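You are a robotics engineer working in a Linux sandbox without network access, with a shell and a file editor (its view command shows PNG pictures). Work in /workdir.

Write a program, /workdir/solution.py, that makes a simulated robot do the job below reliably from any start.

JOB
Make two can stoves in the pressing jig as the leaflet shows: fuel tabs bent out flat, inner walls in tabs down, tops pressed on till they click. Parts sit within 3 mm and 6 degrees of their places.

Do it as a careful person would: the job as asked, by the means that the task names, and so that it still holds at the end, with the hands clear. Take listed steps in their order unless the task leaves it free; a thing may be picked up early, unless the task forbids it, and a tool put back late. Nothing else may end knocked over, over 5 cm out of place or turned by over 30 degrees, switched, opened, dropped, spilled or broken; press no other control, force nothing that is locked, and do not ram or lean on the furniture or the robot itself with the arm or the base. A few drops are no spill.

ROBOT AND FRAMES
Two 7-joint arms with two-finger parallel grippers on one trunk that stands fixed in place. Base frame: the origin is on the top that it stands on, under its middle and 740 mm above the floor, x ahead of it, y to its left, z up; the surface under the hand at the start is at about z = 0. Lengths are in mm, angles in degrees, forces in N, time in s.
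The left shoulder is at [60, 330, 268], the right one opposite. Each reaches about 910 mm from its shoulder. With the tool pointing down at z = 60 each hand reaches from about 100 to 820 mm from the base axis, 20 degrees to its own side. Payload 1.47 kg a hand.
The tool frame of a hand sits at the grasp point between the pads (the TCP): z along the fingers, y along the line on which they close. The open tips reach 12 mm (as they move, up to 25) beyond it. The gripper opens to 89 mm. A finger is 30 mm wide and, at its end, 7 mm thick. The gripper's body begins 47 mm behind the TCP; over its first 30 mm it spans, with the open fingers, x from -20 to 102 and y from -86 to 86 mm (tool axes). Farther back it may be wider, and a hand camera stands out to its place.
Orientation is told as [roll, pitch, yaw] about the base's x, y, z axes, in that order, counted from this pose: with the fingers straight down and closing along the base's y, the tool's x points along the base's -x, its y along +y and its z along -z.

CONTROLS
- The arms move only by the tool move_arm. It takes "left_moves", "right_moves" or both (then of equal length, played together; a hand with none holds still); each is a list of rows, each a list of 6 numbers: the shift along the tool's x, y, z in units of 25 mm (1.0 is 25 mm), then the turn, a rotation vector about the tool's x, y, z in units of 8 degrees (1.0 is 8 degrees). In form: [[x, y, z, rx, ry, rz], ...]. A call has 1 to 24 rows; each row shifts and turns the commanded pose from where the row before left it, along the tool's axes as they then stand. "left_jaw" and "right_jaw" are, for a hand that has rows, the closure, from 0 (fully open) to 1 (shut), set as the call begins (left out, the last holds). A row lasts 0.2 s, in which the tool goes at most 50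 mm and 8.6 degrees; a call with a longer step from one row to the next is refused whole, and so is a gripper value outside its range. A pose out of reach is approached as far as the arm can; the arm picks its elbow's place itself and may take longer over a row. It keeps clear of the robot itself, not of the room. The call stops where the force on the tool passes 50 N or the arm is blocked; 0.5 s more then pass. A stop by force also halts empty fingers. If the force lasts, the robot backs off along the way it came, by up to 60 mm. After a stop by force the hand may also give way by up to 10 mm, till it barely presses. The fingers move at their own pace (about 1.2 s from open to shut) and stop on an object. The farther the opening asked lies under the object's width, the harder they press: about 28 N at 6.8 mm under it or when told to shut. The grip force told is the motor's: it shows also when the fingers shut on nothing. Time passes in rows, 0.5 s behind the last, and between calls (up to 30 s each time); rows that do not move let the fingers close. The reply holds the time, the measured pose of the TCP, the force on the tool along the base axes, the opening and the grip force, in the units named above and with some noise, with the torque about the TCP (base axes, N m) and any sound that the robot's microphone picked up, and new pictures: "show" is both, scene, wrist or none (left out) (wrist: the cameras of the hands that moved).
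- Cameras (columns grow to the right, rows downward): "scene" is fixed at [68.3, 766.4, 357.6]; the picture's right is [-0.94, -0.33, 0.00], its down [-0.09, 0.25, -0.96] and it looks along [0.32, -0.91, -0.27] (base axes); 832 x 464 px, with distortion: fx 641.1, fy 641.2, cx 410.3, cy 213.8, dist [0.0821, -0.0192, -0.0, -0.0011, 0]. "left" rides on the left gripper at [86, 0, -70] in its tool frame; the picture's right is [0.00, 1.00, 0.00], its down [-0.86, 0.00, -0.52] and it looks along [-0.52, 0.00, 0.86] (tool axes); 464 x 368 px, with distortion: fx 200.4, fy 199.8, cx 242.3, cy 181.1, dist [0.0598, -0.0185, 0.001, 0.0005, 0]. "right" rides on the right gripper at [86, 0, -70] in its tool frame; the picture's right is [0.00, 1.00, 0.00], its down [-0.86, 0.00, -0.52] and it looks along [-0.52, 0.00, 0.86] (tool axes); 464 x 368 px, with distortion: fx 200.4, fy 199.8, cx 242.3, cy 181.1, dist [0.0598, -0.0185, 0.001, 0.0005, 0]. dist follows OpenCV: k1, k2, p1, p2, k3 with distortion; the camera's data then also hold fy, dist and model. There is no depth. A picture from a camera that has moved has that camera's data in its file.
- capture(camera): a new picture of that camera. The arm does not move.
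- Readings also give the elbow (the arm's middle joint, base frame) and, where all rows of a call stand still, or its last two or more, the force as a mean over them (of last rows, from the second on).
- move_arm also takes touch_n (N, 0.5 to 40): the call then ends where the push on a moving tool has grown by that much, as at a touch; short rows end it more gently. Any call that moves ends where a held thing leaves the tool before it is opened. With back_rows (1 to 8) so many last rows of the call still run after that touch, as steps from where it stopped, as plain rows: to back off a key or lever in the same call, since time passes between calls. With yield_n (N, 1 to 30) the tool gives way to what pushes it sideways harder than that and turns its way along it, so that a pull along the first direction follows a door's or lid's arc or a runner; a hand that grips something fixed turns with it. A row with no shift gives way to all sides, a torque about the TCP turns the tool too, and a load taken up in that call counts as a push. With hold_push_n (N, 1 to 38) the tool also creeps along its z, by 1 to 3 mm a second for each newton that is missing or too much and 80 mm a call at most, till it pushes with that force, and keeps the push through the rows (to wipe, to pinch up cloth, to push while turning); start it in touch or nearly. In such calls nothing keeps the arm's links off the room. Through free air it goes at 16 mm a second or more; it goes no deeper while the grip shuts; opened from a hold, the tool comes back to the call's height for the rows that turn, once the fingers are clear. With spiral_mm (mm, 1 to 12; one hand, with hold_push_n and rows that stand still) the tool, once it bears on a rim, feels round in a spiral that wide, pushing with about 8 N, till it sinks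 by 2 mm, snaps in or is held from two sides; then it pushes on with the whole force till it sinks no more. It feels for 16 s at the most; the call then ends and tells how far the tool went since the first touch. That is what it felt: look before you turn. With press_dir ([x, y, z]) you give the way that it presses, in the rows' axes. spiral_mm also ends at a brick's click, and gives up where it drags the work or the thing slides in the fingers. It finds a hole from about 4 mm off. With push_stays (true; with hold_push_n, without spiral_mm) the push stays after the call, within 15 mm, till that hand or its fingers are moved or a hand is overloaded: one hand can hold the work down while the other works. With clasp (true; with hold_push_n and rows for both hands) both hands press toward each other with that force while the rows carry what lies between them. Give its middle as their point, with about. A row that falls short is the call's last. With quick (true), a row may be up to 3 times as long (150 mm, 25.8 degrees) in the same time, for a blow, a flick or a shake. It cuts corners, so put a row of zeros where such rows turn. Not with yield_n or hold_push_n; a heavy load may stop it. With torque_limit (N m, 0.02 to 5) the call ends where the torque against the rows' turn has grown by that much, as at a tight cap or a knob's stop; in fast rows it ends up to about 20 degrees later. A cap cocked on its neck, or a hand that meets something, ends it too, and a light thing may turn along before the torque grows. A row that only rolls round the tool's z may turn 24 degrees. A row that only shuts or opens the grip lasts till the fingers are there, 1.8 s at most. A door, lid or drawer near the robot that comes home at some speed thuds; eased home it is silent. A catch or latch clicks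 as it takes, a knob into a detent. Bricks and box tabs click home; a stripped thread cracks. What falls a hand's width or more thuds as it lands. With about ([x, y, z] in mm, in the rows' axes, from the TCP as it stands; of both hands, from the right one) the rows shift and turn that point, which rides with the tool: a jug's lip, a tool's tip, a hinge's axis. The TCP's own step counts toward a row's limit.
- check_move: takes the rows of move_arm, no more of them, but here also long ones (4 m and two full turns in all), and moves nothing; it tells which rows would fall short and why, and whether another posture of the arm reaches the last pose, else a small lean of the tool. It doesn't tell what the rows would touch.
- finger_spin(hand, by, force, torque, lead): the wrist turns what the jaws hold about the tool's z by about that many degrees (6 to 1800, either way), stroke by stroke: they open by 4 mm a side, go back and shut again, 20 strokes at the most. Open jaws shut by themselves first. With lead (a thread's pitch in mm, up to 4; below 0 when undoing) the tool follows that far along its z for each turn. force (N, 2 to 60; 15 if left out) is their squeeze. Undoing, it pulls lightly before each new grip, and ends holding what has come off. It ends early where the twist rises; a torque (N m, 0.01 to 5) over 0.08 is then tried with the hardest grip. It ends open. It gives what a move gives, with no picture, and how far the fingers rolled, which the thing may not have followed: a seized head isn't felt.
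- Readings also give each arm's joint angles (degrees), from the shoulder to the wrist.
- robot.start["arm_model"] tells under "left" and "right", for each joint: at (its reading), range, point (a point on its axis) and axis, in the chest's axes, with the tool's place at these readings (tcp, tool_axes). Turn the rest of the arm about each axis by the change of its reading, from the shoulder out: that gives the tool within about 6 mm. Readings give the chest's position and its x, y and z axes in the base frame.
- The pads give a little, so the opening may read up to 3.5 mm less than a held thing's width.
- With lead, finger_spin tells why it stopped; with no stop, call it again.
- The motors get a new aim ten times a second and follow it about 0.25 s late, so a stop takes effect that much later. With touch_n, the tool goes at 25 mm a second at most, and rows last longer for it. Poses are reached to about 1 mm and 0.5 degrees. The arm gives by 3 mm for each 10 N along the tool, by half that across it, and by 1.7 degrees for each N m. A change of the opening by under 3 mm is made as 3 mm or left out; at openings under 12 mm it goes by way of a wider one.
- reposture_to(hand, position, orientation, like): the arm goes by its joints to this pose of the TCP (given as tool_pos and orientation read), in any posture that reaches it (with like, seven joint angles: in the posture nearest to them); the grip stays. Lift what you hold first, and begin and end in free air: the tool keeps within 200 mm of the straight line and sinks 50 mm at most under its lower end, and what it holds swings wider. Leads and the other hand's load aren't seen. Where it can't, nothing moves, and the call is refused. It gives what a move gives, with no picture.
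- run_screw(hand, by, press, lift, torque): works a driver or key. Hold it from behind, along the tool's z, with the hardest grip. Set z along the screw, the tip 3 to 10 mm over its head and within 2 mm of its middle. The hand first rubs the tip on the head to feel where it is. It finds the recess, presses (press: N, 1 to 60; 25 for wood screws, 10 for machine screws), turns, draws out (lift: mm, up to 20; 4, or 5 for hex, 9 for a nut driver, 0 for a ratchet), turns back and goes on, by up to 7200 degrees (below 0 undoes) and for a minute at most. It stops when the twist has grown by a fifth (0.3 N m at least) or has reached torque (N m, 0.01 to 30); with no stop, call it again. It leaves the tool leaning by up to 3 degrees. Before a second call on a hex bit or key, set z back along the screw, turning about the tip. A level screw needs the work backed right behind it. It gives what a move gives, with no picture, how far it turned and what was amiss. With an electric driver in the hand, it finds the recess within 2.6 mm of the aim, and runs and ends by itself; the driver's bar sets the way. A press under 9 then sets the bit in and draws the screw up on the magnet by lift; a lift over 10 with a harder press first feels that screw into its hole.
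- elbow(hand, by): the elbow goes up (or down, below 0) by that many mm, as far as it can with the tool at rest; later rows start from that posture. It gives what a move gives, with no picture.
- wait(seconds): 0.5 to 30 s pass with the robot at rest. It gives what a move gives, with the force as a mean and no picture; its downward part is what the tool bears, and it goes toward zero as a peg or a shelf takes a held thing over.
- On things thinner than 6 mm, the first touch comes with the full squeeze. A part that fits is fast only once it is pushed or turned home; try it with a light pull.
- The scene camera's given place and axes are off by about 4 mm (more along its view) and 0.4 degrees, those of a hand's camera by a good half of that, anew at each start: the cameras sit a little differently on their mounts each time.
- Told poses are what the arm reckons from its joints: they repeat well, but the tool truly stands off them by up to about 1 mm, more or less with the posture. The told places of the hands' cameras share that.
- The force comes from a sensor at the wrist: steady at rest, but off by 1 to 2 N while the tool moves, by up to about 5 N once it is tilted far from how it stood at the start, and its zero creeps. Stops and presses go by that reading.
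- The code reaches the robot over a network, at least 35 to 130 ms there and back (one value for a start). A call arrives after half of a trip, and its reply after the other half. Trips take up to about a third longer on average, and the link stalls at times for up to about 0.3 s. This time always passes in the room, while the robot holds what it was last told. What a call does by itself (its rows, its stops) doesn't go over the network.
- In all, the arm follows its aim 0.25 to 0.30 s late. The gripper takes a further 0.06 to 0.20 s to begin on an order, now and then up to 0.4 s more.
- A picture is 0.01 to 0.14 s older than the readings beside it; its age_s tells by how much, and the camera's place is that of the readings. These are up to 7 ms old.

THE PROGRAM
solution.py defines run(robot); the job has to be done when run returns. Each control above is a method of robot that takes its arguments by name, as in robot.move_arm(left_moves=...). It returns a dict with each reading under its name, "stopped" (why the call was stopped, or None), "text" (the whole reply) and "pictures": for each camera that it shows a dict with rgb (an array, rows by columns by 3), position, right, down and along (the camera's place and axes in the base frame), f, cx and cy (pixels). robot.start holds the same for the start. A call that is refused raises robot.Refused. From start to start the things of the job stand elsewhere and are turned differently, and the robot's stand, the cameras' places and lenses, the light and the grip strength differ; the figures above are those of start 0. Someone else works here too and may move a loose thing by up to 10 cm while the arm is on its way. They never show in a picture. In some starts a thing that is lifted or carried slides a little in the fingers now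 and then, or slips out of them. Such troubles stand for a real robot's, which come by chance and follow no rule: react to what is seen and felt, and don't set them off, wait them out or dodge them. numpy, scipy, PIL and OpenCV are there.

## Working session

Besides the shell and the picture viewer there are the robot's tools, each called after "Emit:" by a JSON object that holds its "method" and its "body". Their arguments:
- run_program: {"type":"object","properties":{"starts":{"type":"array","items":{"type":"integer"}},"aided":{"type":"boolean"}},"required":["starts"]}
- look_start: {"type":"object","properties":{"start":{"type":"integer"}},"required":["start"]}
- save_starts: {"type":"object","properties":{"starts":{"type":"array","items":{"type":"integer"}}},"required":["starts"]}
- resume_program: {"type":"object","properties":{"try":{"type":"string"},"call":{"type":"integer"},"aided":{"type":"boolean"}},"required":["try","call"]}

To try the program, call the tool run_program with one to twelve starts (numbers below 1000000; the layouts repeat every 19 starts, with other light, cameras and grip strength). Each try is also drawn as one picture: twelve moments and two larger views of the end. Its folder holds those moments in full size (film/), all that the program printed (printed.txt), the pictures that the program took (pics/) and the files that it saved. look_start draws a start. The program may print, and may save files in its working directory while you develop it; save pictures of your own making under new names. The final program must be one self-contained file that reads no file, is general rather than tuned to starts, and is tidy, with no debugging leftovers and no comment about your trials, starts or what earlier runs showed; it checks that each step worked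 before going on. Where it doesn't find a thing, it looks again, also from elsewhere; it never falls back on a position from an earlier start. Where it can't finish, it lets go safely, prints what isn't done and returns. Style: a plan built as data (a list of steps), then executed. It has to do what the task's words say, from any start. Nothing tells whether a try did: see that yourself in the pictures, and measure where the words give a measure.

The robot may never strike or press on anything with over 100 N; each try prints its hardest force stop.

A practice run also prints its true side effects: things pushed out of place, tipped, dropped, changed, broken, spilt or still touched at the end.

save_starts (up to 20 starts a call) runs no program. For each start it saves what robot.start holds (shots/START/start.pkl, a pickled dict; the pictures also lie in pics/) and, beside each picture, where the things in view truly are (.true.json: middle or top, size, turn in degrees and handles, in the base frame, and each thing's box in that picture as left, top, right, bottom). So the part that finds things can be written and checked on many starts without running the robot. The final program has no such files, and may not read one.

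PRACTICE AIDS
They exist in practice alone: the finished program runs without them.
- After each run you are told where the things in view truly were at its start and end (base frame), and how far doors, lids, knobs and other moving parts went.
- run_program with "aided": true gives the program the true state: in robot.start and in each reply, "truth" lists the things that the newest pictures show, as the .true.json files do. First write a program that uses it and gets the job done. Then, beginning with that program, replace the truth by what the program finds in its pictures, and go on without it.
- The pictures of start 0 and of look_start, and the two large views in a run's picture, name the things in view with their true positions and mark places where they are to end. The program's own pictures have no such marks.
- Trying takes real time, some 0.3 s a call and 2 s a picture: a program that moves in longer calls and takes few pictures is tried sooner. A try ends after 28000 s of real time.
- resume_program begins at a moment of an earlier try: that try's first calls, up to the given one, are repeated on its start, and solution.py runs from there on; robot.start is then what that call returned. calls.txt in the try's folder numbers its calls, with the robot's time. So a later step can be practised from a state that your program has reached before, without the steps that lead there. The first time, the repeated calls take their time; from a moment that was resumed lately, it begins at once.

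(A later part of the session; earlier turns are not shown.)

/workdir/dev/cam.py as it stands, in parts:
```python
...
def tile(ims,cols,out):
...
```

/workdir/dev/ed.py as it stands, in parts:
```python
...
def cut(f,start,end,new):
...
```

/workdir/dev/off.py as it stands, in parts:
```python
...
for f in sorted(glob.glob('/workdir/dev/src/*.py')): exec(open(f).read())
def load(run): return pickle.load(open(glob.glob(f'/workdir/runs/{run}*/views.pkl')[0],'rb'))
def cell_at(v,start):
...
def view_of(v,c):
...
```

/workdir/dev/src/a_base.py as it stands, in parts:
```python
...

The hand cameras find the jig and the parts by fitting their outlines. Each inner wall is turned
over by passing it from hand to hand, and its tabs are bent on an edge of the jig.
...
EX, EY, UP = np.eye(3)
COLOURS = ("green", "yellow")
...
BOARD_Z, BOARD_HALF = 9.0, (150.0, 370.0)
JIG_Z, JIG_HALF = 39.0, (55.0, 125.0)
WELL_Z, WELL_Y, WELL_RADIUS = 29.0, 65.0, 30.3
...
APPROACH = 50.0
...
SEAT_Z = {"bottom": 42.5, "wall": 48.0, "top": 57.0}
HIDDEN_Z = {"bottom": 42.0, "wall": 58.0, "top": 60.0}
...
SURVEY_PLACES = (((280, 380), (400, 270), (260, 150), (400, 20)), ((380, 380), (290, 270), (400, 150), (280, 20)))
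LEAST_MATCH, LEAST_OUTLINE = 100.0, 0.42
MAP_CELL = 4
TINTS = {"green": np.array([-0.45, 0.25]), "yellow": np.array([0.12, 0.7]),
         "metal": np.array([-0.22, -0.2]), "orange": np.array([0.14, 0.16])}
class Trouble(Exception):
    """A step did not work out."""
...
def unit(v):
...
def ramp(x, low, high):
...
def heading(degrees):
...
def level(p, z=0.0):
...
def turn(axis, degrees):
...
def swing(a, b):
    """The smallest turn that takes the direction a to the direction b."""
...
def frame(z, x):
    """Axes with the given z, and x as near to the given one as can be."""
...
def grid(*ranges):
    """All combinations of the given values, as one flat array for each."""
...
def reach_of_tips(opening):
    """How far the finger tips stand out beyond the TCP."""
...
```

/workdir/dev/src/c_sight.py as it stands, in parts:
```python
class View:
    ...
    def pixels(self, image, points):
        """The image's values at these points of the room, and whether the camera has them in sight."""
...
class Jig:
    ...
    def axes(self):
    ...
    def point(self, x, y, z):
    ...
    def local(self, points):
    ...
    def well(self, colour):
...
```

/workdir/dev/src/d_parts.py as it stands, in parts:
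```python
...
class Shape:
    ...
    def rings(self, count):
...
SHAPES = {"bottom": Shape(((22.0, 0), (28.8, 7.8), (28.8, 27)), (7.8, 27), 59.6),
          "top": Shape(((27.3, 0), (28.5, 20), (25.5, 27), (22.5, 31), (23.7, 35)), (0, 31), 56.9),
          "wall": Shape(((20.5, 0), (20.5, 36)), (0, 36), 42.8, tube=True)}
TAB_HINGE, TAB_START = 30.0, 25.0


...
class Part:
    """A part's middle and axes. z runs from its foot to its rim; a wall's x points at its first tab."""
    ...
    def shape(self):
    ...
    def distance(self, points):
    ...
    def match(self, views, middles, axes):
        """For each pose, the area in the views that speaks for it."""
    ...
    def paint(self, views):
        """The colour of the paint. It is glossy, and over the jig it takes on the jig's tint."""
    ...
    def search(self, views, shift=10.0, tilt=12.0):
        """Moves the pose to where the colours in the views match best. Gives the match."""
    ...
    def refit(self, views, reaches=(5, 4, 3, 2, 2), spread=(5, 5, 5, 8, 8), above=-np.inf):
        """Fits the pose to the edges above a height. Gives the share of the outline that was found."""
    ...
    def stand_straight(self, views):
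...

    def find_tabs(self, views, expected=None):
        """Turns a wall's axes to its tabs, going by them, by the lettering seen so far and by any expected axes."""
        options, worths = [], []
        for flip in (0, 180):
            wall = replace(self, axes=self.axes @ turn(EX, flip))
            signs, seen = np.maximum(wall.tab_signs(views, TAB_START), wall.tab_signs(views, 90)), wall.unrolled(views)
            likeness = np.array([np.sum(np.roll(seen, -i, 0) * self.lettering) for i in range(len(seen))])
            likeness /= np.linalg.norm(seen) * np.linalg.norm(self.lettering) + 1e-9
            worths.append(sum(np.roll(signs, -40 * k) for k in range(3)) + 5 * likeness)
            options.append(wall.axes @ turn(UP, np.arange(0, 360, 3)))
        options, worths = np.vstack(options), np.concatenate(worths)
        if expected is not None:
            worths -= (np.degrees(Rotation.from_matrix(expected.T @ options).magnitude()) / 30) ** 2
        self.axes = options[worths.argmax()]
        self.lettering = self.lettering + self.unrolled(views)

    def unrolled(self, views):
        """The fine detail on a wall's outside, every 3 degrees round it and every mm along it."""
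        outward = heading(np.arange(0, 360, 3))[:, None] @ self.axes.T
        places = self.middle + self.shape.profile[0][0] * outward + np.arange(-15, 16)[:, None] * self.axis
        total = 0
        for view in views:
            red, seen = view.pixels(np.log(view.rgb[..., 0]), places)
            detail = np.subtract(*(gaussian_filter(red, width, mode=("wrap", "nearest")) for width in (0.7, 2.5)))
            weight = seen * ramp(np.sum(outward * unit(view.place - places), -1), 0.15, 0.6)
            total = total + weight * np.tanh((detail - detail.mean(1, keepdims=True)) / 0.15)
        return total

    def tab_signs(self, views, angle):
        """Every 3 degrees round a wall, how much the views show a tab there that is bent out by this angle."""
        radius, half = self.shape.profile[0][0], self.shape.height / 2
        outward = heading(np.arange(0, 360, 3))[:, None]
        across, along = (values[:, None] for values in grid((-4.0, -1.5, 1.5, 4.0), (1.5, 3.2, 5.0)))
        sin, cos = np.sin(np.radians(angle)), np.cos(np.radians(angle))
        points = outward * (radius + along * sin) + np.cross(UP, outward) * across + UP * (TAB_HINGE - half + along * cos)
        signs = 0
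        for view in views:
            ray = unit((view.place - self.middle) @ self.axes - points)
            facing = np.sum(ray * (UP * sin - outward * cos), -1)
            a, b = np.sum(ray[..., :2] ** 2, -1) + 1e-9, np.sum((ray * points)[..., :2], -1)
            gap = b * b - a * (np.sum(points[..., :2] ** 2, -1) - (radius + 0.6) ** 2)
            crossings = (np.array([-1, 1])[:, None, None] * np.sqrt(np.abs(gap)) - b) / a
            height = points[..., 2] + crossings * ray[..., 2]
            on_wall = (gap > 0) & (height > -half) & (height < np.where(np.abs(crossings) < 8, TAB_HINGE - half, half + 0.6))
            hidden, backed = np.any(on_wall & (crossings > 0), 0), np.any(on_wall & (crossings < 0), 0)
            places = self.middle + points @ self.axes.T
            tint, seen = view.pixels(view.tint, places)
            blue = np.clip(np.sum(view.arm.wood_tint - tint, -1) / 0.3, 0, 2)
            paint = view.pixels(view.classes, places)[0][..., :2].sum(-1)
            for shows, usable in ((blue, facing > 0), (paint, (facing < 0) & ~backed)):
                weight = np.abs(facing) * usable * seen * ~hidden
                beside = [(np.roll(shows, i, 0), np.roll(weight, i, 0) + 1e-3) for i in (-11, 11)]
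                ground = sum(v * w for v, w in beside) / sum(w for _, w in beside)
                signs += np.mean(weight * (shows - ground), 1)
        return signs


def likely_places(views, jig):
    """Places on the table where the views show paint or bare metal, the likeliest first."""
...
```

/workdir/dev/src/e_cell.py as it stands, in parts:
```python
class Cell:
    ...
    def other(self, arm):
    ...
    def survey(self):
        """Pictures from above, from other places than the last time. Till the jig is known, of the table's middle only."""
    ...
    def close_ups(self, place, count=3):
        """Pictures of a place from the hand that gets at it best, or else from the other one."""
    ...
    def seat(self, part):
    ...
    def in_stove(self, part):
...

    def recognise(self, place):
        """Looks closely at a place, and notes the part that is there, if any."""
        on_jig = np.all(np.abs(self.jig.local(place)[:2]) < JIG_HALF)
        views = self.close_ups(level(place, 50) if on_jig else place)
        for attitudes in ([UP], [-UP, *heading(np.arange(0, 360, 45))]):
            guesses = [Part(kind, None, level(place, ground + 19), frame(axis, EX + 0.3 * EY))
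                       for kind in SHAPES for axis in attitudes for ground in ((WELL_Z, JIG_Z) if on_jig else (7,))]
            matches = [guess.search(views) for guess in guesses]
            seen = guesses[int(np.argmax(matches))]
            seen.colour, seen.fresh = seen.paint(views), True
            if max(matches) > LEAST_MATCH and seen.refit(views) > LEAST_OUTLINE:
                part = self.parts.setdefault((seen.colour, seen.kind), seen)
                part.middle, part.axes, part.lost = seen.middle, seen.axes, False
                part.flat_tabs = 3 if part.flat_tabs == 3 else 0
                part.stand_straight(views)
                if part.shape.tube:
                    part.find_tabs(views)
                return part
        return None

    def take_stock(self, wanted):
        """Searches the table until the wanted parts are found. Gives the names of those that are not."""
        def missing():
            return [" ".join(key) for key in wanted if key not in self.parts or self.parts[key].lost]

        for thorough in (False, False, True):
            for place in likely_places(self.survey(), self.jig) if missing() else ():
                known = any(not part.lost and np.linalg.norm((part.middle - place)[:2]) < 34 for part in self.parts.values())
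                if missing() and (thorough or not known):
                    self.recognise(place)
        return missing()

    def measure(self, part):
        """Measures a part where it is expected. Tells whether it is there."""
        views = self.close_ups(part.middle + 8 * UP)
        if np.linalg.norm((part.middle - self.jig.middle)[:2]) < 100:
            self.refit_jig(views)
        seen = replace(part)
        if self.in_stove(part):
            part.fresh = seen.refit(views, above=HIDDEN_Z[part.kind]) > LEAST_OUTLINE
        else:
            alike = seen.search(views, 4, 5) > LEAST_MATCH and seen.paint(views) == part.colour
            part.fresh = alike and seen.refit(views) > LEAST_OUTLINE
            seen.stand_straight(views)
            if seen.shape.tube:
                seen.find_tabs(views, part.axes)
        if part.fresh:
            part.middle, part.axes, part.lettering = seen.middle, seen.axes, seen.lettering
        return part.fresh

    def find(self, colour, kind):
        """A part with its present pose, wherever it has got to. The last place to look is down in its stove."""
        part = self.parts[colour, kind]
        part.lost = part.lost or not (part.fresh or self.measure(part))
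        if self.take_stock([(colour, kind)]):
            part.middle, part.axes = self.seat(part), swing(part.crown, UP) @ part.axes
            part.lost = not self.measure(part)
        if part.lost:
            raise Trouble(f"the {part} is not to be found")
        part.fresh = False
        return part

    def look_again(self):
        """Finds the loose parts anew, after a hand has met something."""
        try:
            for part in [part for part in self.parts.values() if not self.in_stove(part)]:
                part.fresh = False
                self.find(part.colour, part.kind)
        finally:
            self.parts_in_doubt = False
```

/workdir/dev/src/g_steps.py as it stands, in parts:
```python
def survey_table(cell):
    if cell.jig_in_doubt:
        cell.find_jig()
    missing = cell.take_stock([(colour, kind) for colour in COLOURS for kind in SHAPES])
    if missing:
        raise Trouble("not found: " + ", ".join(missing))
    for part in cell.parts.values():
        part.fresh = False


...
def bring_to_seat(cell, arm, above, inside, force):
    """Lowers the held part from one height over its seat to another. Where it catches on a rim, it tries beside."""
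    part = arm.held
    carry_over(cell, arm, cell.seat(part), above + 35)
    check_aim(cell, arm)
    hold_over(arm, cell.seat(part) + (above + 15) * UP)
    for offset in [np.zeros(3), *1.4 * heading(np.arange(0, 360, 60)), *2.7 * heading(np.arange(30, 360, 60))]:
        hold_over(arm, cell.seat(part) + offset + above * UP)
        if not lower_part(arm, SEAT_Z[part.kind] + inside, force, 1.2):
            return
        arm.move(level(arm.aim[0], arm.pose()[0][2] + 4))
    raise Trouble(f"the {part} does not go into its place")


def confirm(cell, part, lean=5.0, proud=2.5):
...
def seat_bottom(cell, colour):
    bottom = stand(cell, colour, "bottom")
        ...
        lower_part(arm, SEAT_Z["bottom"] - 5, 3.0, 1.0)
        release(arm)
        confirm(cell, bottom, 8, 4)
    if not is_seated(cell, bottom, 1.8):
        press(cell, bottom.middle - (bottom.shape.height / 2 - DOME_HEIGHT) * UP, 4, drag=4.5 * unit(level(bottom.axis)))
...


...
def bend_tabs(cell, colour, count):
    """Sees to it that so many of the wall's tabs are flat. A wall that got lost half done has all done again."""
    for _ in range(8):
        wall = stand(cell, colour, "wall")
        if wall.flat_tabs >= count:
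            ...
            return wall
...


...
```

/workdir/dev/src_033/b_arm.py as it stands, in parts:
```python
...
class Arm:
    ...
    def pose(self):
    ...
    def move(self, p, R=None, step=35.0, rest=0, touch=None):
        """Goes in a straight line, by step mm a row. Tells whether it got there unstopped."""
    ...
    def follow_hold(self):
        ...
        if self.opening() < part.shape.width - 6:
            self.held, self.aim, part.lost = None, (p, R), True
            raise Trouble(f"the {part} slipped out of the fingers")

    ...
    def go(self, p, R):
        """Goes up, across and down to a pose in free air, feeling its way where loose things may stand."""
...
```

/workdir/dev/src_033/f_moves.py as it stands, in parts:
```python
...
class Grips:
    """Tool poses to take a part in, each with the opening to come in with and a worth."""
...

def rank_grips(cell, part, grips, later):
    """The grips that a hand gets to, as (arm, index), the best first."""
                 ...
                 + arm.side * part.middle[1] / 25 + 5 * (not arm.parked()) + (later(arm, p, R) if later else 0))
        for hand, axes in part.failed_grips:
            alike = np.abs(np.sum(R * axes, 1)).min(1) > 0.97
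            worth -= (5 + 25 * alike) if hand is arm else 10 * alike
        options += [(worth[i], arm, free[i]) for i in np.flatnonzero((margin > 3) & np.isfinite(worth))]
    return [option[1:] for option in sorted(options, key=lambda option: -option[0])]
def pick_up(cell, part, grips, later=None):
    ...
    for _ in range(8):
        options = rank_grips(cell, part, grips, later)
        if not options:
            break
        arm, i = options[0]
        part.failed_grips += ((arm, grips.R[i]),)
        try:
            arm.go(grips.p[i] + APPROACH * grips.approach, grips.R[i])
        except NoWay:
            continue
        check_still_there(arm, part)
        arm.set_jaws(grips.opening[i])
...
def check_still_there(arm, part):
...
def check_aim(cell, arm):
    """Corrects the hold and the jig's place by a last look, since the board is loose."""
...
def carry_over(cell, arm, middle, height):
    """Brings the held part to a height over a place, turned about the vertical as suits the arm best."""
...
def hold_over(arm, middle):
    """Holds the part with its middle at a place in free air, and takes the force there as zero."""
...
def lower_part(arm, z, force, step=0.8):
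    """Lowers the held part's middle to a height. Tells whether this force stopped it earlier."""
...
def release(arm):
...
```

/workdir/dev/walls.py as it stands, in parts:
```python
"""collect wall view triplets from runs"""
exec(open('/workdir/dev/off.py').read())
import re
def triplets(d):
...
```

View /tmp/a.png

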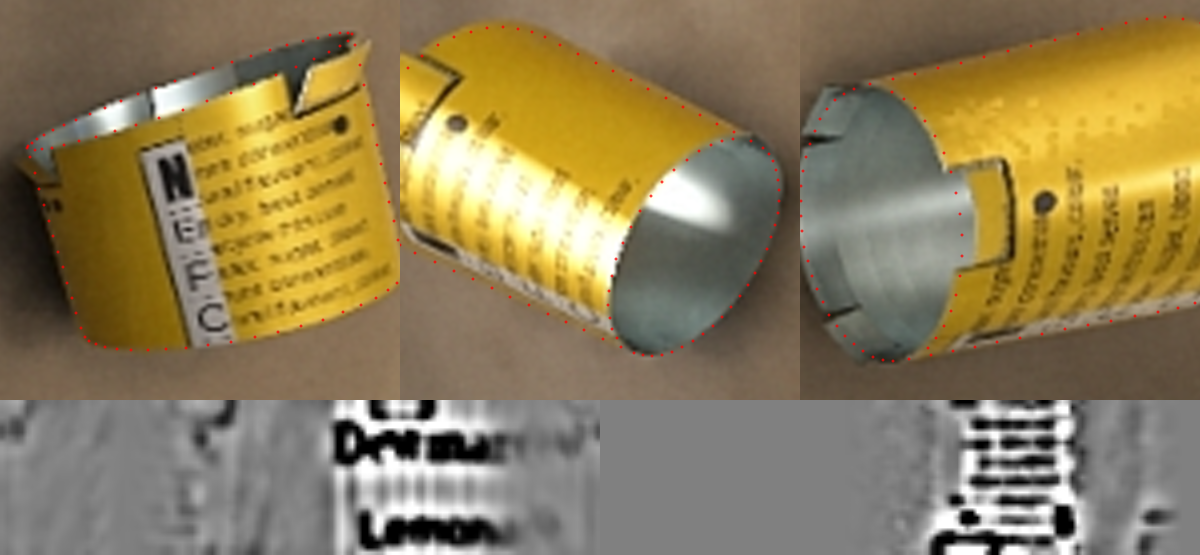

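```bash
cd /workdir/dev && cat > /tmp/a.py <<'E'
exec(open('/workdir/dev/walls.py').read().split("if __name__")[0])
L=[]
for d in sorted(glob.glob('/workdir/runs/03[34]_start*')):
    T=triplets(d)
    for i,x in enumerate(T):
        if not 40<x['tilt']<140: continue
        t=x['vs'][-1]['truth']; tabs=[(k,v['now'],v['centre']) for k,v in t.items() if x['col'] in k and 'tab' in k and k in x['vs'][-1]['fresh']]
        x['run']=d.split('/')[-1]; x['nxt']={k:x['nxt'][k] for k in('jig','parts')}; x['let']=[y for y in T[:i] if y['col']==x['col']][-1]['part'].get('lettering',0.0)
        x['wrong']=x['run'] in('033_start4','033_start6','034_start8'); x['tabs']=[v['now'] for k,v in t.items() if x['col'] in k and 'tab' in k]
        L.append(x)
pickle.dump(L,open('/tmp/lying.pkl','wb'))
E
python3 /tmp/a.py; cat > /tmp/b.py <<'E'
exec(open('/workdir/dev/off.py').read())
L=pickle.load(open('/tmp/lying.pkl','rb')); ims=[]
def unrolled(self,views):
    outward = heading(np.arange(0, 360, 3))[:, None] @ self.axes.T
    places = self.middle + 20.5 * outward + np.arange(-17, 18)[:, None] * self.axis
    total = 0
    for view in views:
        red, seen = view.pixels(np.log(view.rgb[..., 1]), places)
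        detail = np.subtract(*(gaussian_filter(red, width, mode=("wrap", "nearest")) for width in (0.5, 2.0)))
        weight = seen * ramp(np.sum(outward * unit(view.place - places), -1), 0.15, 0.6)
        total = total + weight * np.tanh(detail / 0.15)
    return total
for x in L:
    c=cell_at(x['nxt'],x['st']); p=Part(**x['part']); views=[view_of(v,c) for v in x['vs']]
    if x['wrong']: p.axes=p.axes@turn(EX,180.)
    u=unrolled(p,views); im=cv2.resize(np.clip(128+70*u,0,255).astype(np.uint8).T[::-1],None,fx=4,fy=4); cv2.putText(im,f"{x['run']} {x['n']} {np.round(x['tabs'])}",(2,132),0,.45,255); ims.append(np.pad(im,2))
ims+=[ims[0]*0]*(-len(ims)%3)
cv2.imwrite('/tmp/a.png',np.vstack([np.hstack(ims[i:i+3]) for i in range(0,len(ims),3)]))
E
python3 /tmp/b.py; awk -F'[][]' '$2>=1212 && $2<=1248' ../runs/034_start1/log.txt | cut -c1-150
```

```text
[1213] pic with green wall at [322.4 -41.6 108.3] tilt 179.8 | err [-0.6  0.4 -0.7] true tilt 180 az err 1 tabs [92.3, 88.1, 92.4]
[1213]   refit 1 found 0.90 green wall at [322.2 -41.1 107.3] tilt 179.4 | err [-0.8  0.9 -1.7] true tilt 180 az err 1 tabs [92.3, 88.1, 92.4]
[1213]   refit 1 found 0.87 green wall at [322.2 -41.2 107.7] tilt 179.8 | err [-0.8  0.8 -1.3] true tilt 180 az err 1 tabs [92.3, 88.1, 92.4]
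[1213]   refit 1 found 0.84 green wall at [322.2 -41.1 107.5] tilt 179.8 | err [-0.8  0.9 -1.5] true tilt 180 az err 1 tabs [92.3, 88.1, 92.4]
[1213] jig True 1 right shift [0.2 1. ] err [-0.3  0.1] yaw -0.07 [-11.7  -0.4   0. ]
[1214] held over [322.6 -39.9  88.1] last seen [323.0, -40.0, 89.0]
[1217] held over [322.  -40.1  74. ] last seen [322.0, -34.0, 76.0]
[1218]    nudge [ 0.   0.  -1.2] at [322.  -40.7 105.7] F [0.2 0.1 0.1] M [ -10. -140.  -20.] [321.9 -40.   72.9]
[1219]    nudge [ 0.   0.  -1.2] at [322.2 -40.9 104.7] F [ 0.3 -0.1  0.2] M [  50. -120.  -20.] [322.1 -40.2  71.9]
[1220]    nudge [ 0.  -0.  -1.2] at [322.2 -40.6 102.8] F [0.4 0.1 0.6] M [  40. -100.  -20.] [322.1 -39.9  70. ]
[1221]    nudge [ 0.   0.  -1.2] at [322.4 -41.8 101.2] F [0.1 0.2 1.6] M [ 50. -90. -30.] [322.3 -41.1  68.4]
[1224] held over [324.3 -39.7  73.2] last seen [325.0, -34.0, 76.0]
[1225]    nudge [ 0.   0.  -1.2] at [324.2 -40.6 104.9] F [0.2 0.1 0. ] M [  30. -130.  -10.] [324.1 -39.9  72.1]
[1226]    nudge [ 0.   0.  -1.2] at [324.3 -40.7 103.8] F [0.2 0.1 0. ] M [   0. -110.  -20.] [324.2 -40.   71. ]
[1227]    nudge [ 0.   0.  -1.2] at [324.2 -40.7 102.7] F [ 0.3 -0.   0.3] M [  40. -120.  -10.] [324.1 -40.   69.9]
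[1228]    nudge [ 0.  -0.  -1.2] at [324.7 -41.6 101. ] F [0.2 0.4 1.2] M [  40. -130.  -20.] [324.6 -40.9  68.2]
[1229]    nudge [ 0.   0.  -1.2] at [324.6 -40.9 100.1] F [-0.1 -0.   0.3] M [  30. -140.  -10.] [324.5 -40.2  67.3]
[1230]    nudge [-0.  -0.  -1.2] at [324.7 -41.   99.3] F [-0.2  0.2  0.2] M [  10. -170.  -20.] [324.6 -40.3  66.5]
[1231]    nudge [-0.   0.  -1.2] at [324.7 -40.9  98.1] F [0.1 0.2 0.2] M [   0. -110.  -20.] [324.6 -40.2  65.3]
[1232]    nudge [ 0.   0.  -1.2] at [324.6 -41.   97. ] F [0.1 0.2 0.5] M [  10. -140.  -10.] [324.5 -40.3  64.2]
[1233]    nudge [ 0.   0.  -1.2] at [324.9 -40.4  95.6] F [0.1 0.3 1.3] M [  80. -180.  -10.] [324.9 -39.6  62.8]
[1234]    nudge [ 0.   0.  -2.5] at [324.8 -41.1  93.7] F [-0.1 -0.5  2.5] M [  30. -170.  -10.] [324.8 -40.4  60.9]
[1235] MOVED green can bottom since 1234 [325.0, -38.0, 47.0] [324.0, -41.0, 43.0] tilt 0
[1248] jig True 3 right shift [-0.1 -0.3] err [-0.4 -0.1] yaw -0.01 [-11.5   0.6   0. ]
[1248]   refit 3 found 0.24 green wall at [324.2 -40.   57.3] tilt 171.4 | err [ 1.2 -0.   9.3] true tilt 180 az err 13 tabs [92.3, 88.2, 92.4]
[1248] measure False green wall at [324.6 -40.6  60.9] tilt 179.9 | err [ 1.6 -0.6 12.9] true tilt 180 az err 13 tabs [92.3, 88.2, 92.4]
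[1248] TROUBLE the green wall does not sit in its place
```

View /tmp/a.png

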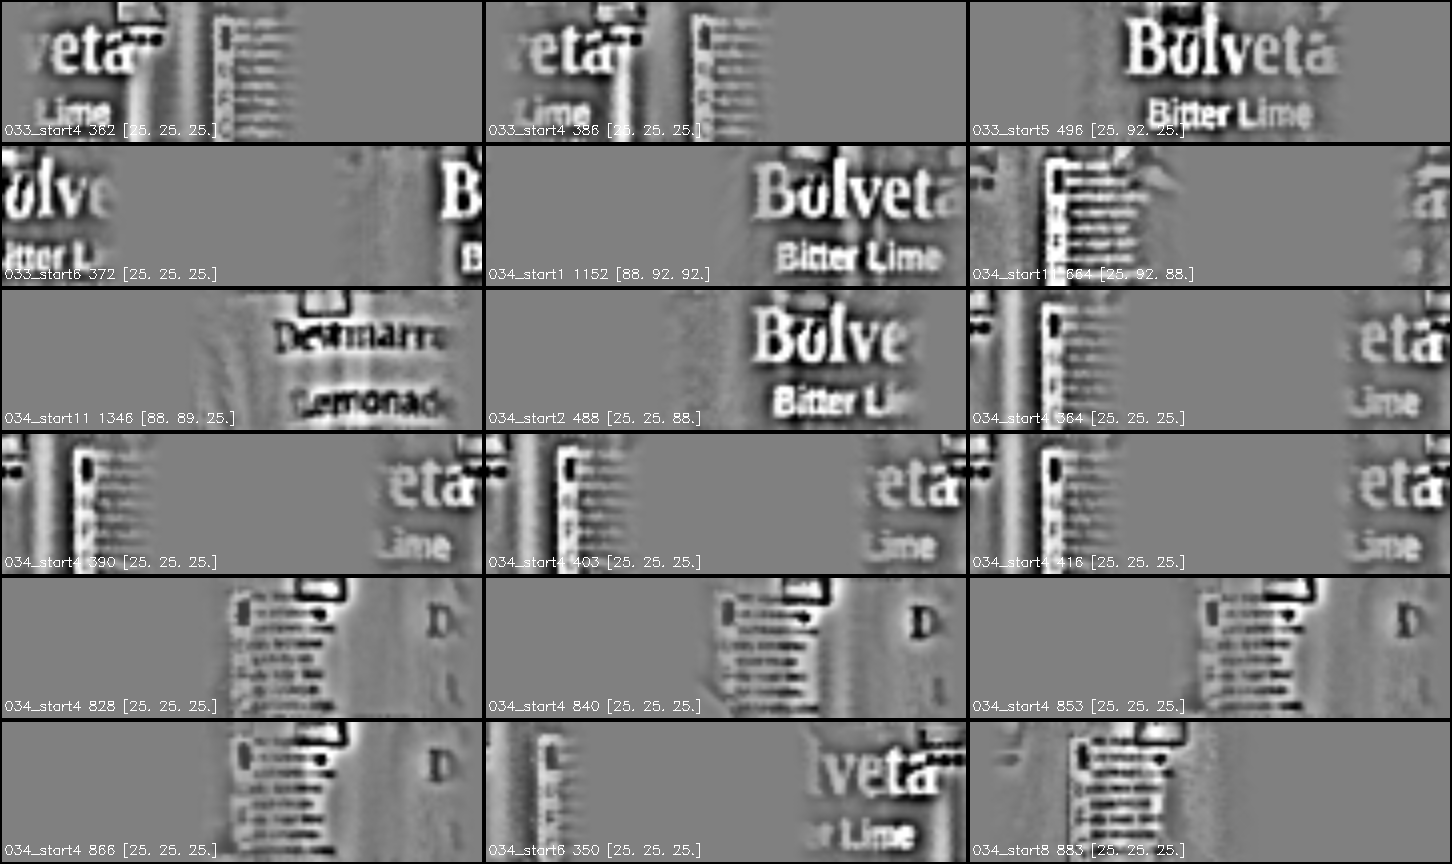

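```bash
cd /workdir/dev && cat > /tmp/b.py <<'E'
exec(open('/workdir/dev/off.py').read())
L=pickle.load(open('/tmp/lying.pkl','rb'))
def unrolled(self,views,ch,s1,s2,sub):
    outward = heading(np.arange(0, 360, 3))[:, None] @ self.axes.T
    places = self.middle + 20.5 * outward + np.arange(-17, 18)[:, None] * self.axis
    total = 0
    for view in views:
        red, seen = view.pixels(np.log(view.rgb[..., ch]), places)
        detail = np.subtract(*(gaussian_filter(red, width, mode=("wrap", "nearest")) for width in (s1, s2)))
        weight = seen * ramp(np.sum(outward * unit(view.place - places), -1), 0.15, 0.6)
        total = total + weight * np.tanh((detail-sub*detail.mean(1,keepdims=True)) / 0.15)
    return total
for x in L:
    c=cell_at(x['nxt'],x['st']); x['p']=p=Part(**x['part']); x['views']=[view_of(v,c) for v in x['vs']]
    if x['wrong']: p.axes=p.axes@turn(EX,180.)
a=(np.arange(120)[:,None]+20)%40-20; h=np.arange(-17,18)[None]
for ch,s1,s2,sub in ((1,.5,2,0),(1,.7,2.5,1),(0,.7,2.5,1),(1,.5,2,1)):
  for hw,hh in ((6,12),(6,11),(5,12)):
    U=-1.0*(np.maximum(np.abs(a)-hw,hh-h)==0); U=gaussian_filter(U,.8,mode=('wrap','nearest'))-gaussian_filter(U,2.5,mode=('wrap','nearest'))
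    r=[]
    for x in L:
        s=[]
        for f in (0.,180.):
            u=unrolled(replace(x['p'],axes=x['p'].axes@turn(EX,f)),x['views'],ch,s1,s2,sub)
            s.append(max(np.sum(np.roll(u,-i,0)*U) for i in range(40))/np.linalg.norm(u)/np.linalg.norm(U))
        r.append(s)
    r=np.array(r)*100; print(ch,s1,s2,sub,hw,hh,(r[:,0]-r[:,1]).round().astype(int),'false',r[:,1].max().round())
print([x['col'][0] for x in L])
E
python3 /tmp/b.py
cat > /tmp/c.py <<'E'
exec(open('/workdir/dev/off.py').read())
import re
R={}
for d in sorted(glob.glob('/workdir/runs/03[34]_start*')):
    st=int(d.split('start')[1]); V=pickle.load(open(d+'/views.pkl','rb'))
    for l in open(d+'/log.txt'):
        m=re.match(r'\[(\d+)\] measure True (\w+) (\w+) at \[ *(\S+) +(\S+) +([\d.]+)',l)
        if not m or float(m[6])<40: continue
        n=int(m[1]); vs=[v for v in V if n-14<v['n']<=n][-3:]; nxt=[v for v in V if v['n']>n]
        if not nxt: continue
        c=cell_at(nxt[0],st); views=[view_of(v,c) for v in vs]; t=vs[-1]['truth']
        there={k:np.linalg.norm(np.subtract(t[f'{m[2]} {nm}']['centre'][:2],c.jig.well(m[2])[:2]))<8 for k,nm in(('bottom','can bottom'),('wall','inner wall'),('top','can top'))}
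        if not there[m[3]]: continue
        for kind in SHAPES:
            if there[kind] and kind!=m[3]: continue
            p=Part(kind,m[2],None,turn(EX,180.*(kind=='wall'))); p.middle=c.seat(p)
            R.setdefault((m[3],kind),[]).append(p.refit(views,above=HIDDEN_Z[kind]))
for k,v in R.items(): print('there:',k[0],'fitted:',k[1],len(v),(np.percentile(v,[0,5,50,95,100])*100).round())
E
python3 /tmp/c.py
```

```text
1 0.5 2 0 6 12 [ 7  3  7  9 10 -4 10  7  4  4  5  3 24 19 23 23  5 20] false 7.0
1 0.5 2 0 6 11 [ 2 -1  4  5  5 -2  7  3  0  1  0  0  3  8  3  3  2  1] false 8.0
1 0.5 2 0 5 12 [ 4  1  9  9  7 -4  6  9  4  4  4  4 23 21 24 24  4 19] false 8.0
1 0.7 2.5 1 6 12 [ 5  6  6 10  8 -1  7  7  5  5  6  4 23 18 21 21  5 24] false 6.0
1 0.7 2.5 1 6 11 [6 6 2 5 5 2 1 3 3 4 5 3 3 7 2 2 4 3] false 9.0
1 0.7 2.5 1 5 12 [ 3  3 10  8  9 -1  3  8  6  5  5  5 24 18 23 22  4 22] false 5.0
0 0.7 2.5 1 6 12 [ 4  3  3  3  8 -6  7  5  3  2  2  3 23 19 22 22  3 25] false 7.0
0 0.7 2.5 1 6 11 [ 6  4  4  3  8  3  1  5  3  2  4  3  4 10  2  4  5  7] false 9.0
0 0.7 2.5 1 5 12 [ 3  3  3  4  6 -3  4  4  3  1  1  2 25 21 25 24  4 24] false 5.0
1 0.5 2 1 6 12 [ 7  7  4 10  6 -2  9  8  7  7  8  6 22 16 20 20  6 20] false 5.0
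1 0.5 2 1 6 11 [ 6  6  1  4  3  4  6  1  3  4  5  3  2  4  0  0  4 -2] false 8.0
1 0.5 2 1 5 12 [ 3  4  8  8  7 -1  5  8  8  7  7  6 21 17 21 21  5 18] false 5.0
['g', 'g', 'g', 'g', 'g', 'g', 'y', 'g', 'g', 'g', 'g', 'g', 'y', 'y', 'y', 'y', 'g', 'y']
there: bottom fitted: bottom 70 [61. 62. 79. 90. 94.]
there: bottom fitted: top 70 [ 4.  6. 14. 23. 26.]
there: bottom fitted: wall 70 [15. 17. 21. 28. 29.]
there: wall fitted: top 56 [29. 31. 35. 41. 42.]
there: wall fitted: wall 56 [47. 53. 67. 79. 82.]
there: top fitted: top 36 [59. 68. 83. 92. 94.]
```

```bash
cd /workdir/dev && cp -r src src_034 && python3 - <<'E'
from ed import *
f='src/d_parts.py'
cut(f,'    def find_tabs(self','    def tab_signs(self','''    def find_tabs(self, views, expected=None):
        """Turns a wall's axes to its tabs, going by their colours and cuts, its lettering and any expected axes."""
        options, worths = [], []
        known = 5 * self.lettering / (np.linalg.norm(self.lettering) + 1e-9) + 7 * tab_cuts()
        for flip in (0, 180):
            wall = replace(self, axes=self.axes @ turn(EX, flip))
            signs, seen = np.maximum(wall.tab_signs(views, TAB_START), wall.tab_signs(views, 90)), wall.unrolled(views)
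            likeness = np.array([np.sum(np.roll(seen, -i, 0) * known) for i in range(len(seen))])
            worths.append(sum(np.roll(signs, -40 * k) for k in range(3)) + likeness / (np.linalg.norm(seen) + 1e-9))
            options.append(wall.axes @ turn(UP, ROUND_WALL))
        options, worths = np.vstack(options), np.concatenate(worths)
        if expected is not None:
            worths -= (np.degrees(Rotation.from_matrix(expected.T @ options).magnitude()) / 30) ** 2
        self.axes = options[worths.argmax()]
        self.lettering = self.lettering + self.unrolled(views)

    def unrolled(self, views):
        """The fine detail on a wall's outside, laid flat."""
        outward = heading(ROUND_WALL)[:, None] @ self.axes.T
        places = self.middle + self.shape.profile[0][0] * outward + ALONG_WALL[:, None] * self.axis
        total = 0
        for view in views:
            light, seen = view.pixels(np.log(view.rgb[..., 1]), places)
            weight = seen * ramp(np.sum(outward * unit(view.place - places), -1), 0.15, 0.6)
            total = total + weight * np.tanh(fine_detail(light) / 0.15)
        return total

''')
sub(f,'''        outward = heading(np.arange(0, 360, 3))[:, None]
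        across''','''        outward = heading(ROUND_WALL)[:, None]
        across''')
sub(f,'"""Every 3 degrees round a wall, how much','"""All round a wall, how much')
sub(f,'''TAB_HINGE, TAB_START = 30.0, 25.0
''','''TAB_HINGE, TAB_START, TAB_SPAN = 30.0, 25.0, 36.0
ROUND_WALL, ALONG_WALL = np.arange(0, 360, 3), np.arange(-17, 18)


def fine_detail(unrolled):
    detail = np.subtract(*(gaussian_filter(unrolled, width, mode=("wrap", "nearest")) for width in (0.7, 2.5)))
    return detail - detail.mean(1, keepdims=True)


def tab_cuts():
    """How the dark cuts round the three tabs show on an unrolled wall."""
    beside = np.abs((ROUND_WALL[:, None] + 60) % 120 - 60) - TAB_SPAN / 2
    below = TAB_HINGE - SHAPES["wall"].height / 2 - ALONG_WALL
    cuts = fine_detail(-1.0 * (np.maximum(beside, below) == 0))
    return cuts / np.linalg.norm(cuts)
''')
f='src/a_base.py'
sub(f,'''LEAST_MATCH, LEAST_OUTLINE = 100.0, 0.42
''','''LEAST_MATCH, LEAST_OUTLINE = 100.0, 0.42
LEAST_IN_STOVE = {"bottom": 0.42, "wall": 0.38, "top": 0.5}
''')
f='src/e_cell.py'
sub(f,'above=HIDDEN_Z[part.kind]) > LEAST_OUTLINE','above=HIDDEN_Z[part.kind]) > LEAST_IN_STOVE[part.kind]')
cut(f,'    def recognise(self','    def measure(self','''    def recognise(self, place):
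        """Looks closely at a place, and notes the part that is there, if any."""
        on_jig = np.all(np.abs(self.jig.local(place)[:2]) < JIG_HALF)
        views = self.close_ups(level(place, 50) if on_jig else place)
        for attitudes in ([UP], [-UP, *heading(np.arange(0, 360, 45))]):
            guesses = [Part(kind, None, level(place, ground + 19), frame(axis, EX + 0.3 * EY))
                       for kind in SHAPES for axis in attitudes for ground in ((WELL_Z, JIG_Z) if on_jig else (7,))]
            matches = [guess.search(views) for guess in guesses]
            seen = guesses[int(np.argmax(matches))]
            seen.colour, seen.fresh = seen.paint(views), True
            if max(matches) > LEAST_MATCH and seen.refit(views) > LEAST_OUTLINE:
                return self.note_part(seen, views)
        return None

    def note_part(self, seen, views):
        """Notes a sighting, unless a known part is in that place, or this part proves to be still elsewhere."""
        part = self.parts.get((seen.colour, seen.kind), seen)
        if any(not other.lost and np.linalg.norm(other.middle - seen.middle) < 11 for other in self.parts.values()):
            return None
        if part is not seen and not part.lost and self.measure(part):
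            return None
        part.middle, part.axes, part.lost, part.failed_grips = seen.middle, seen.axes, False, ()
        part.flat_tabs = 3 if part.flat_tabs == 3 else 0
        part.stand_straight(views)
        if part.shape.tube:
            part.find_tabs(views)
        return self.parts.setdefault((part.colour, part.kind), part)

    def search_table(self, missing, thorough):
        """Surveys the table, and looks at likely places while anything is missing: if thorough, at known ones too."""
        for place in likely_places(self.survey(), self.jig):
            known = any(not part.lost and np.linalg.norm((part.middle - place)[:2]) < 34 for part in self.parts.values())
            if missing() and (thorough or not known):
                self.recognise(place)

''')
cut(f,'    def find(self',None,'''    def find(self, colour, kind):
        """A part with its present pose, wherever it has got to: also down in its stove."""
        part = self.parts[colour, kind]
        part.lost = part.lost or not (part.fresh or self.measure(part))
        for thorough in (False, False, True):
            if part.lost:
                self.search_table(lambda: part.lost, thorough)
            if part.lost:
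                part.middle, part.axes = self.seat(part), swing(part.crown, UP) @ part.axes
                part.lost = not self.measure(part)
        if part.lost:
            raise Trouble(f"the {part} is not to be found")
        part.fresh = False
        return part

    def look_again(self):
        """Finds the loose parts anew, after a hand has met something or a part has fallen."""
        try:
            for part in sorted(self.parts.values(), key=lambda part: not part.lost):
                if part.lost or not self.in_stove(part):
                    part.fresh = False
                    self.find(part.colour, part.kind)
        finally:
            self.parts_in_doubt = False
''')
f='src/g_steps.py'
cut(f,'    missing = cell.take_stock','    for part in cell.parts.values():','''    for thorough in (False, False, True):
        if missing():
            cell.search_table(missing, thorough)
    if missing():
        raise Trouble("not found: " + ", ".join(missing()))
''')
sub(f,'''def survey_table(cell):
''','''def survey_table(cell):
    def missing():
        return [f"{colour} {kind}" for colour in COLOURS for kind in SHAPES if (colour, kind) not in cell.parts]

''')
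cut(f,'    carry_over(cell, arm, cell.seat(part), above + 35)','        if not lower_part(arm, SEAT_Z[part.kind] + inside','''    carry_over(cell, arm, cell.seat(part), above + 35)
    for offset in [*np.zeros((2, 3)), *1.4 * heading(np.arange(0, 360, 60)), *2.7 * heading(np.arange(30, 360, 60))]:
        check_aim(cell, arm)
        hold_over(arm, cell.seat(part) + offset + (above + 15) * UP)
        hold_over(arm, cell.seat(part) + offset + above * UP)
''')
sub(f,'''        arm.move(level(arm.aim[0], arm.pose()[0][2] + 4))
''','''        arm.move(arm.aim[0] + (SEAT_Z[part.kind] + above + 35 - part.middle[2]) * UP, step=10, rest=2)
''')
sub(f,'''        release(arm)
        confirm(cell, wall)''','''        release(arm)
        wall.middle = cell.seat(wall)
        confirm(cell, wall)''')
sub('src/b_arm.py','''            self.held, self.aim, part.lost = None, (p, R), True
''','''            self.held, self.aim = None, (p, R)
            part.lost = self.cell.parts_in_doubt = True
''')
f='src/f_moves.py'
sub(f,'''        for hand, axes in part.failed_grips:
            alike = np.abs(np.sum(R * axes, 1)).min(1) > 0.97
            worth -= (5 + 25 * alike) if hand is arm else 10 * alike
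''','''        for hand, axes in part.failed_grips:
            worth -= (5 + 25 * alike(R, axes)) if hand is arm else 10 * alike(R, axes)
''')
sub(f,'''def rank_grips(''','''def alike(R, axes):
    return np.abs(np.sum(R * axes, -2)).min(-1) > 0.97


def rank_grips(''')
cut(f,'''    for _ in range(8):
        options = rank_grips''','        check_still_there(arm, part)','''    options = rank_grips(cell, part, grips, later)
    while options:
        arm, i = options[0]
        try:
            arm.go(grips.p[i] + APPROACH * grips.approach, grips.R[i])
        except NoWay:
            options = [(hand, k) for hand, k in options if hand is not arm or np.sum(grips.R[k] * grips.R[i]) < 2.9]
            continue
        part.failed_grips += ((arm, grips.R[i]),)
''')
sub(f,'''def alike(R, axes):
    return np.abs(np.sum(R * axes, -2)).min(-1) > 0.97


''','')
sub(f,'''            worth -= (5 + 25 * alike(R, axes)) if hand is arm else 10 * alike(R, axes)
''','''            alike = np.abs(np.sum(R * axes, 1)).min(1) > 0.97
            worth -= (5 + 25 * alike) if hand is arm else 10 * alike
''')
sub('src/e_cell.py','''        alike = seen.search''','''        alike = seen.search''')
E
cat > /tmp/b.py <<'E'
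exec(open('/workdir/dev/off.py').read())
L=pickle.load(open('/tmp/lying.pkl','rb')); r=[]
for x in L:
    c=cell_at(x['nxt'],x['st']); p=Part(**dict(x['part'],lettering=0.0)); views=[view_of(v,c) for v in x['vs']]
    if x['wrong']: p.axes=p.axes@turn(EX,180.)
    q=replace(p); q.find_tabs(views); r.append(int(q.axis@p.axis>0))
print('without memory',r)
E
python3 /tmp/b.py
cat > lying_mc.py <<'E'
exec(open('/workdir/dev/off.py').read())
def scene(st):
    V=load(f'034_start{st}'); v=[v for v in V if 'tab 1 of the yellow' in v['step'] or 'turn the yellow' in v['step']][0]; return cell_at(v,st)
def mc(fns,N=60):
    rng=np.random.default_rng(1); res=[]
    for st in (4,6,9,2):
        c=scene(st); w=c.parts['yellow','wall']; k=0
        while k<N:
            loc=np.array([rng.uniform(-200,120),rng.uniform(-330,330),0]); loc[2]=(BOARD_Z if loc[0]>-150 else 0)+21.5
            w.middle=c.jig.point(*loc); w.axes=frame(heading(rng.uniform(0,360)),UP)
            if c.distance(w.middle+w.shape.rings(12).reshape(-1,3)@w.axes.T,None,w).min()<-0.5: continue
            k+=1; res.append([*loc[:2],*[bool(rank_grips(c,w,f(w),None)) for f in fns]])
    return np.array(res,float)
if __name__=='__main__':
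    def wide(part):
        roll,lean,past_axis,gap=grid((0,-15,15,-30,30,-45,45),(0,-25,25),(8,4),(24,16,10,6))
        down=frame(part.crown,-UP)[:,0]
        R=turn(part.crown,roll)@frame(down,-part.crown)@turn(EY,lean)
        p=part.middle+9*part.crown+(past_axis-reach_of_tips(part.shape.width))[:,None]*R[:,:,2]
        return Grips(p,R,part.shape.width+gap,gap+3*past_axis-np.abs(roll)/3,-down)
    def ends(part):
        spin,past,gap=grid((0,-20,20,-40,40),(4,0,-4),(14,8))
        down=frame(part.crown,-UP)[:,0]
        R=turn(part.crown,spin)@frame(down,np.cross(part.crown,down)); R=np.vstack([R,R@turn(UP,180.)]); past,gap=np.tile(past,2),np.tile(gap,2)
        return Grips(part.middle+(past-reach_of_tips(36))[:,None]*R[:,:,2],R,36+gap,gap+0.,-down)
    r=mc([grips_across,wide,ends]); print((r[:,2:].mean(0)*100).round(),(r[:,3:].max(1).mean()*100).round()); print(r[r[:,2]==0].round())
E
time python3 lying_mc.py
```

```text
without memory [1, 1, 0, 1, 1, 0, 1, 1, 0, 0, 1, 0, 1, 1, 1, 1, 1, 1]
[86. 90. 95.] 98.0
[[ 119. -169.    0.    0.    1.]
 [  23. -245.    0.    0.    1.]
 [ -83.  -34.    0.    0.    1.]
 [ -85.   93.    0.    0.    1.]
 [-108.  187.    0.    1.    1.]
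 [-176.  305.    0.    0.    0.]
 [ -63.  122.    0.    0.    1.]
 [-179. -296.    0.    1.    1.]
 [-137. -169.    0.    0.    0.]
 [-135.  -97.    0.    1.    1.]
 [-131. -117.    0.    0.    1.]
 [  94.  235.    0.    1.    1.]
 [ -81. -114.    0.    0.    1.]
 [-178. -271.    0.    1.    0.]
 [ -85.   28.    0.    0.    0.]
 [ 104. -181.    0.    0.    0.]
 [  72.  140.    0.    0.    1.]
 [ -84. -139.    0.    0.    1.]
 [ -62.  255.    0.    0.    1.]
 [-175. -239.    0.    0.    1.]
 [  47. -258.    0.    0.    1.]
 [-188. -242.    0.    0.    1.]
 [-189. -211.    0.    1.    1.]
 [ -60. -299.    0.    0.    1.]
 [  52. -294.    0.    0.    1.]
 [ 117.  254.    0.    1.    1.]
 [ -83.   11.    0.    0.    1.]
 [  74. -122.    0.    0.    1.]
 [  83.  103.    0.    0.    1.]
 [ -87.  -55.    0.    0.    1.]
 [-111. -179.    0.    1.    1.]
 [-166. -223.    0.    0.    1.]
 [-183.  -78.    0.    1.    1.]
 [  54. -316.    0.    0.    1.]]
real	2m14.613s
user	2m12.653s
sys	0m1.014s
```

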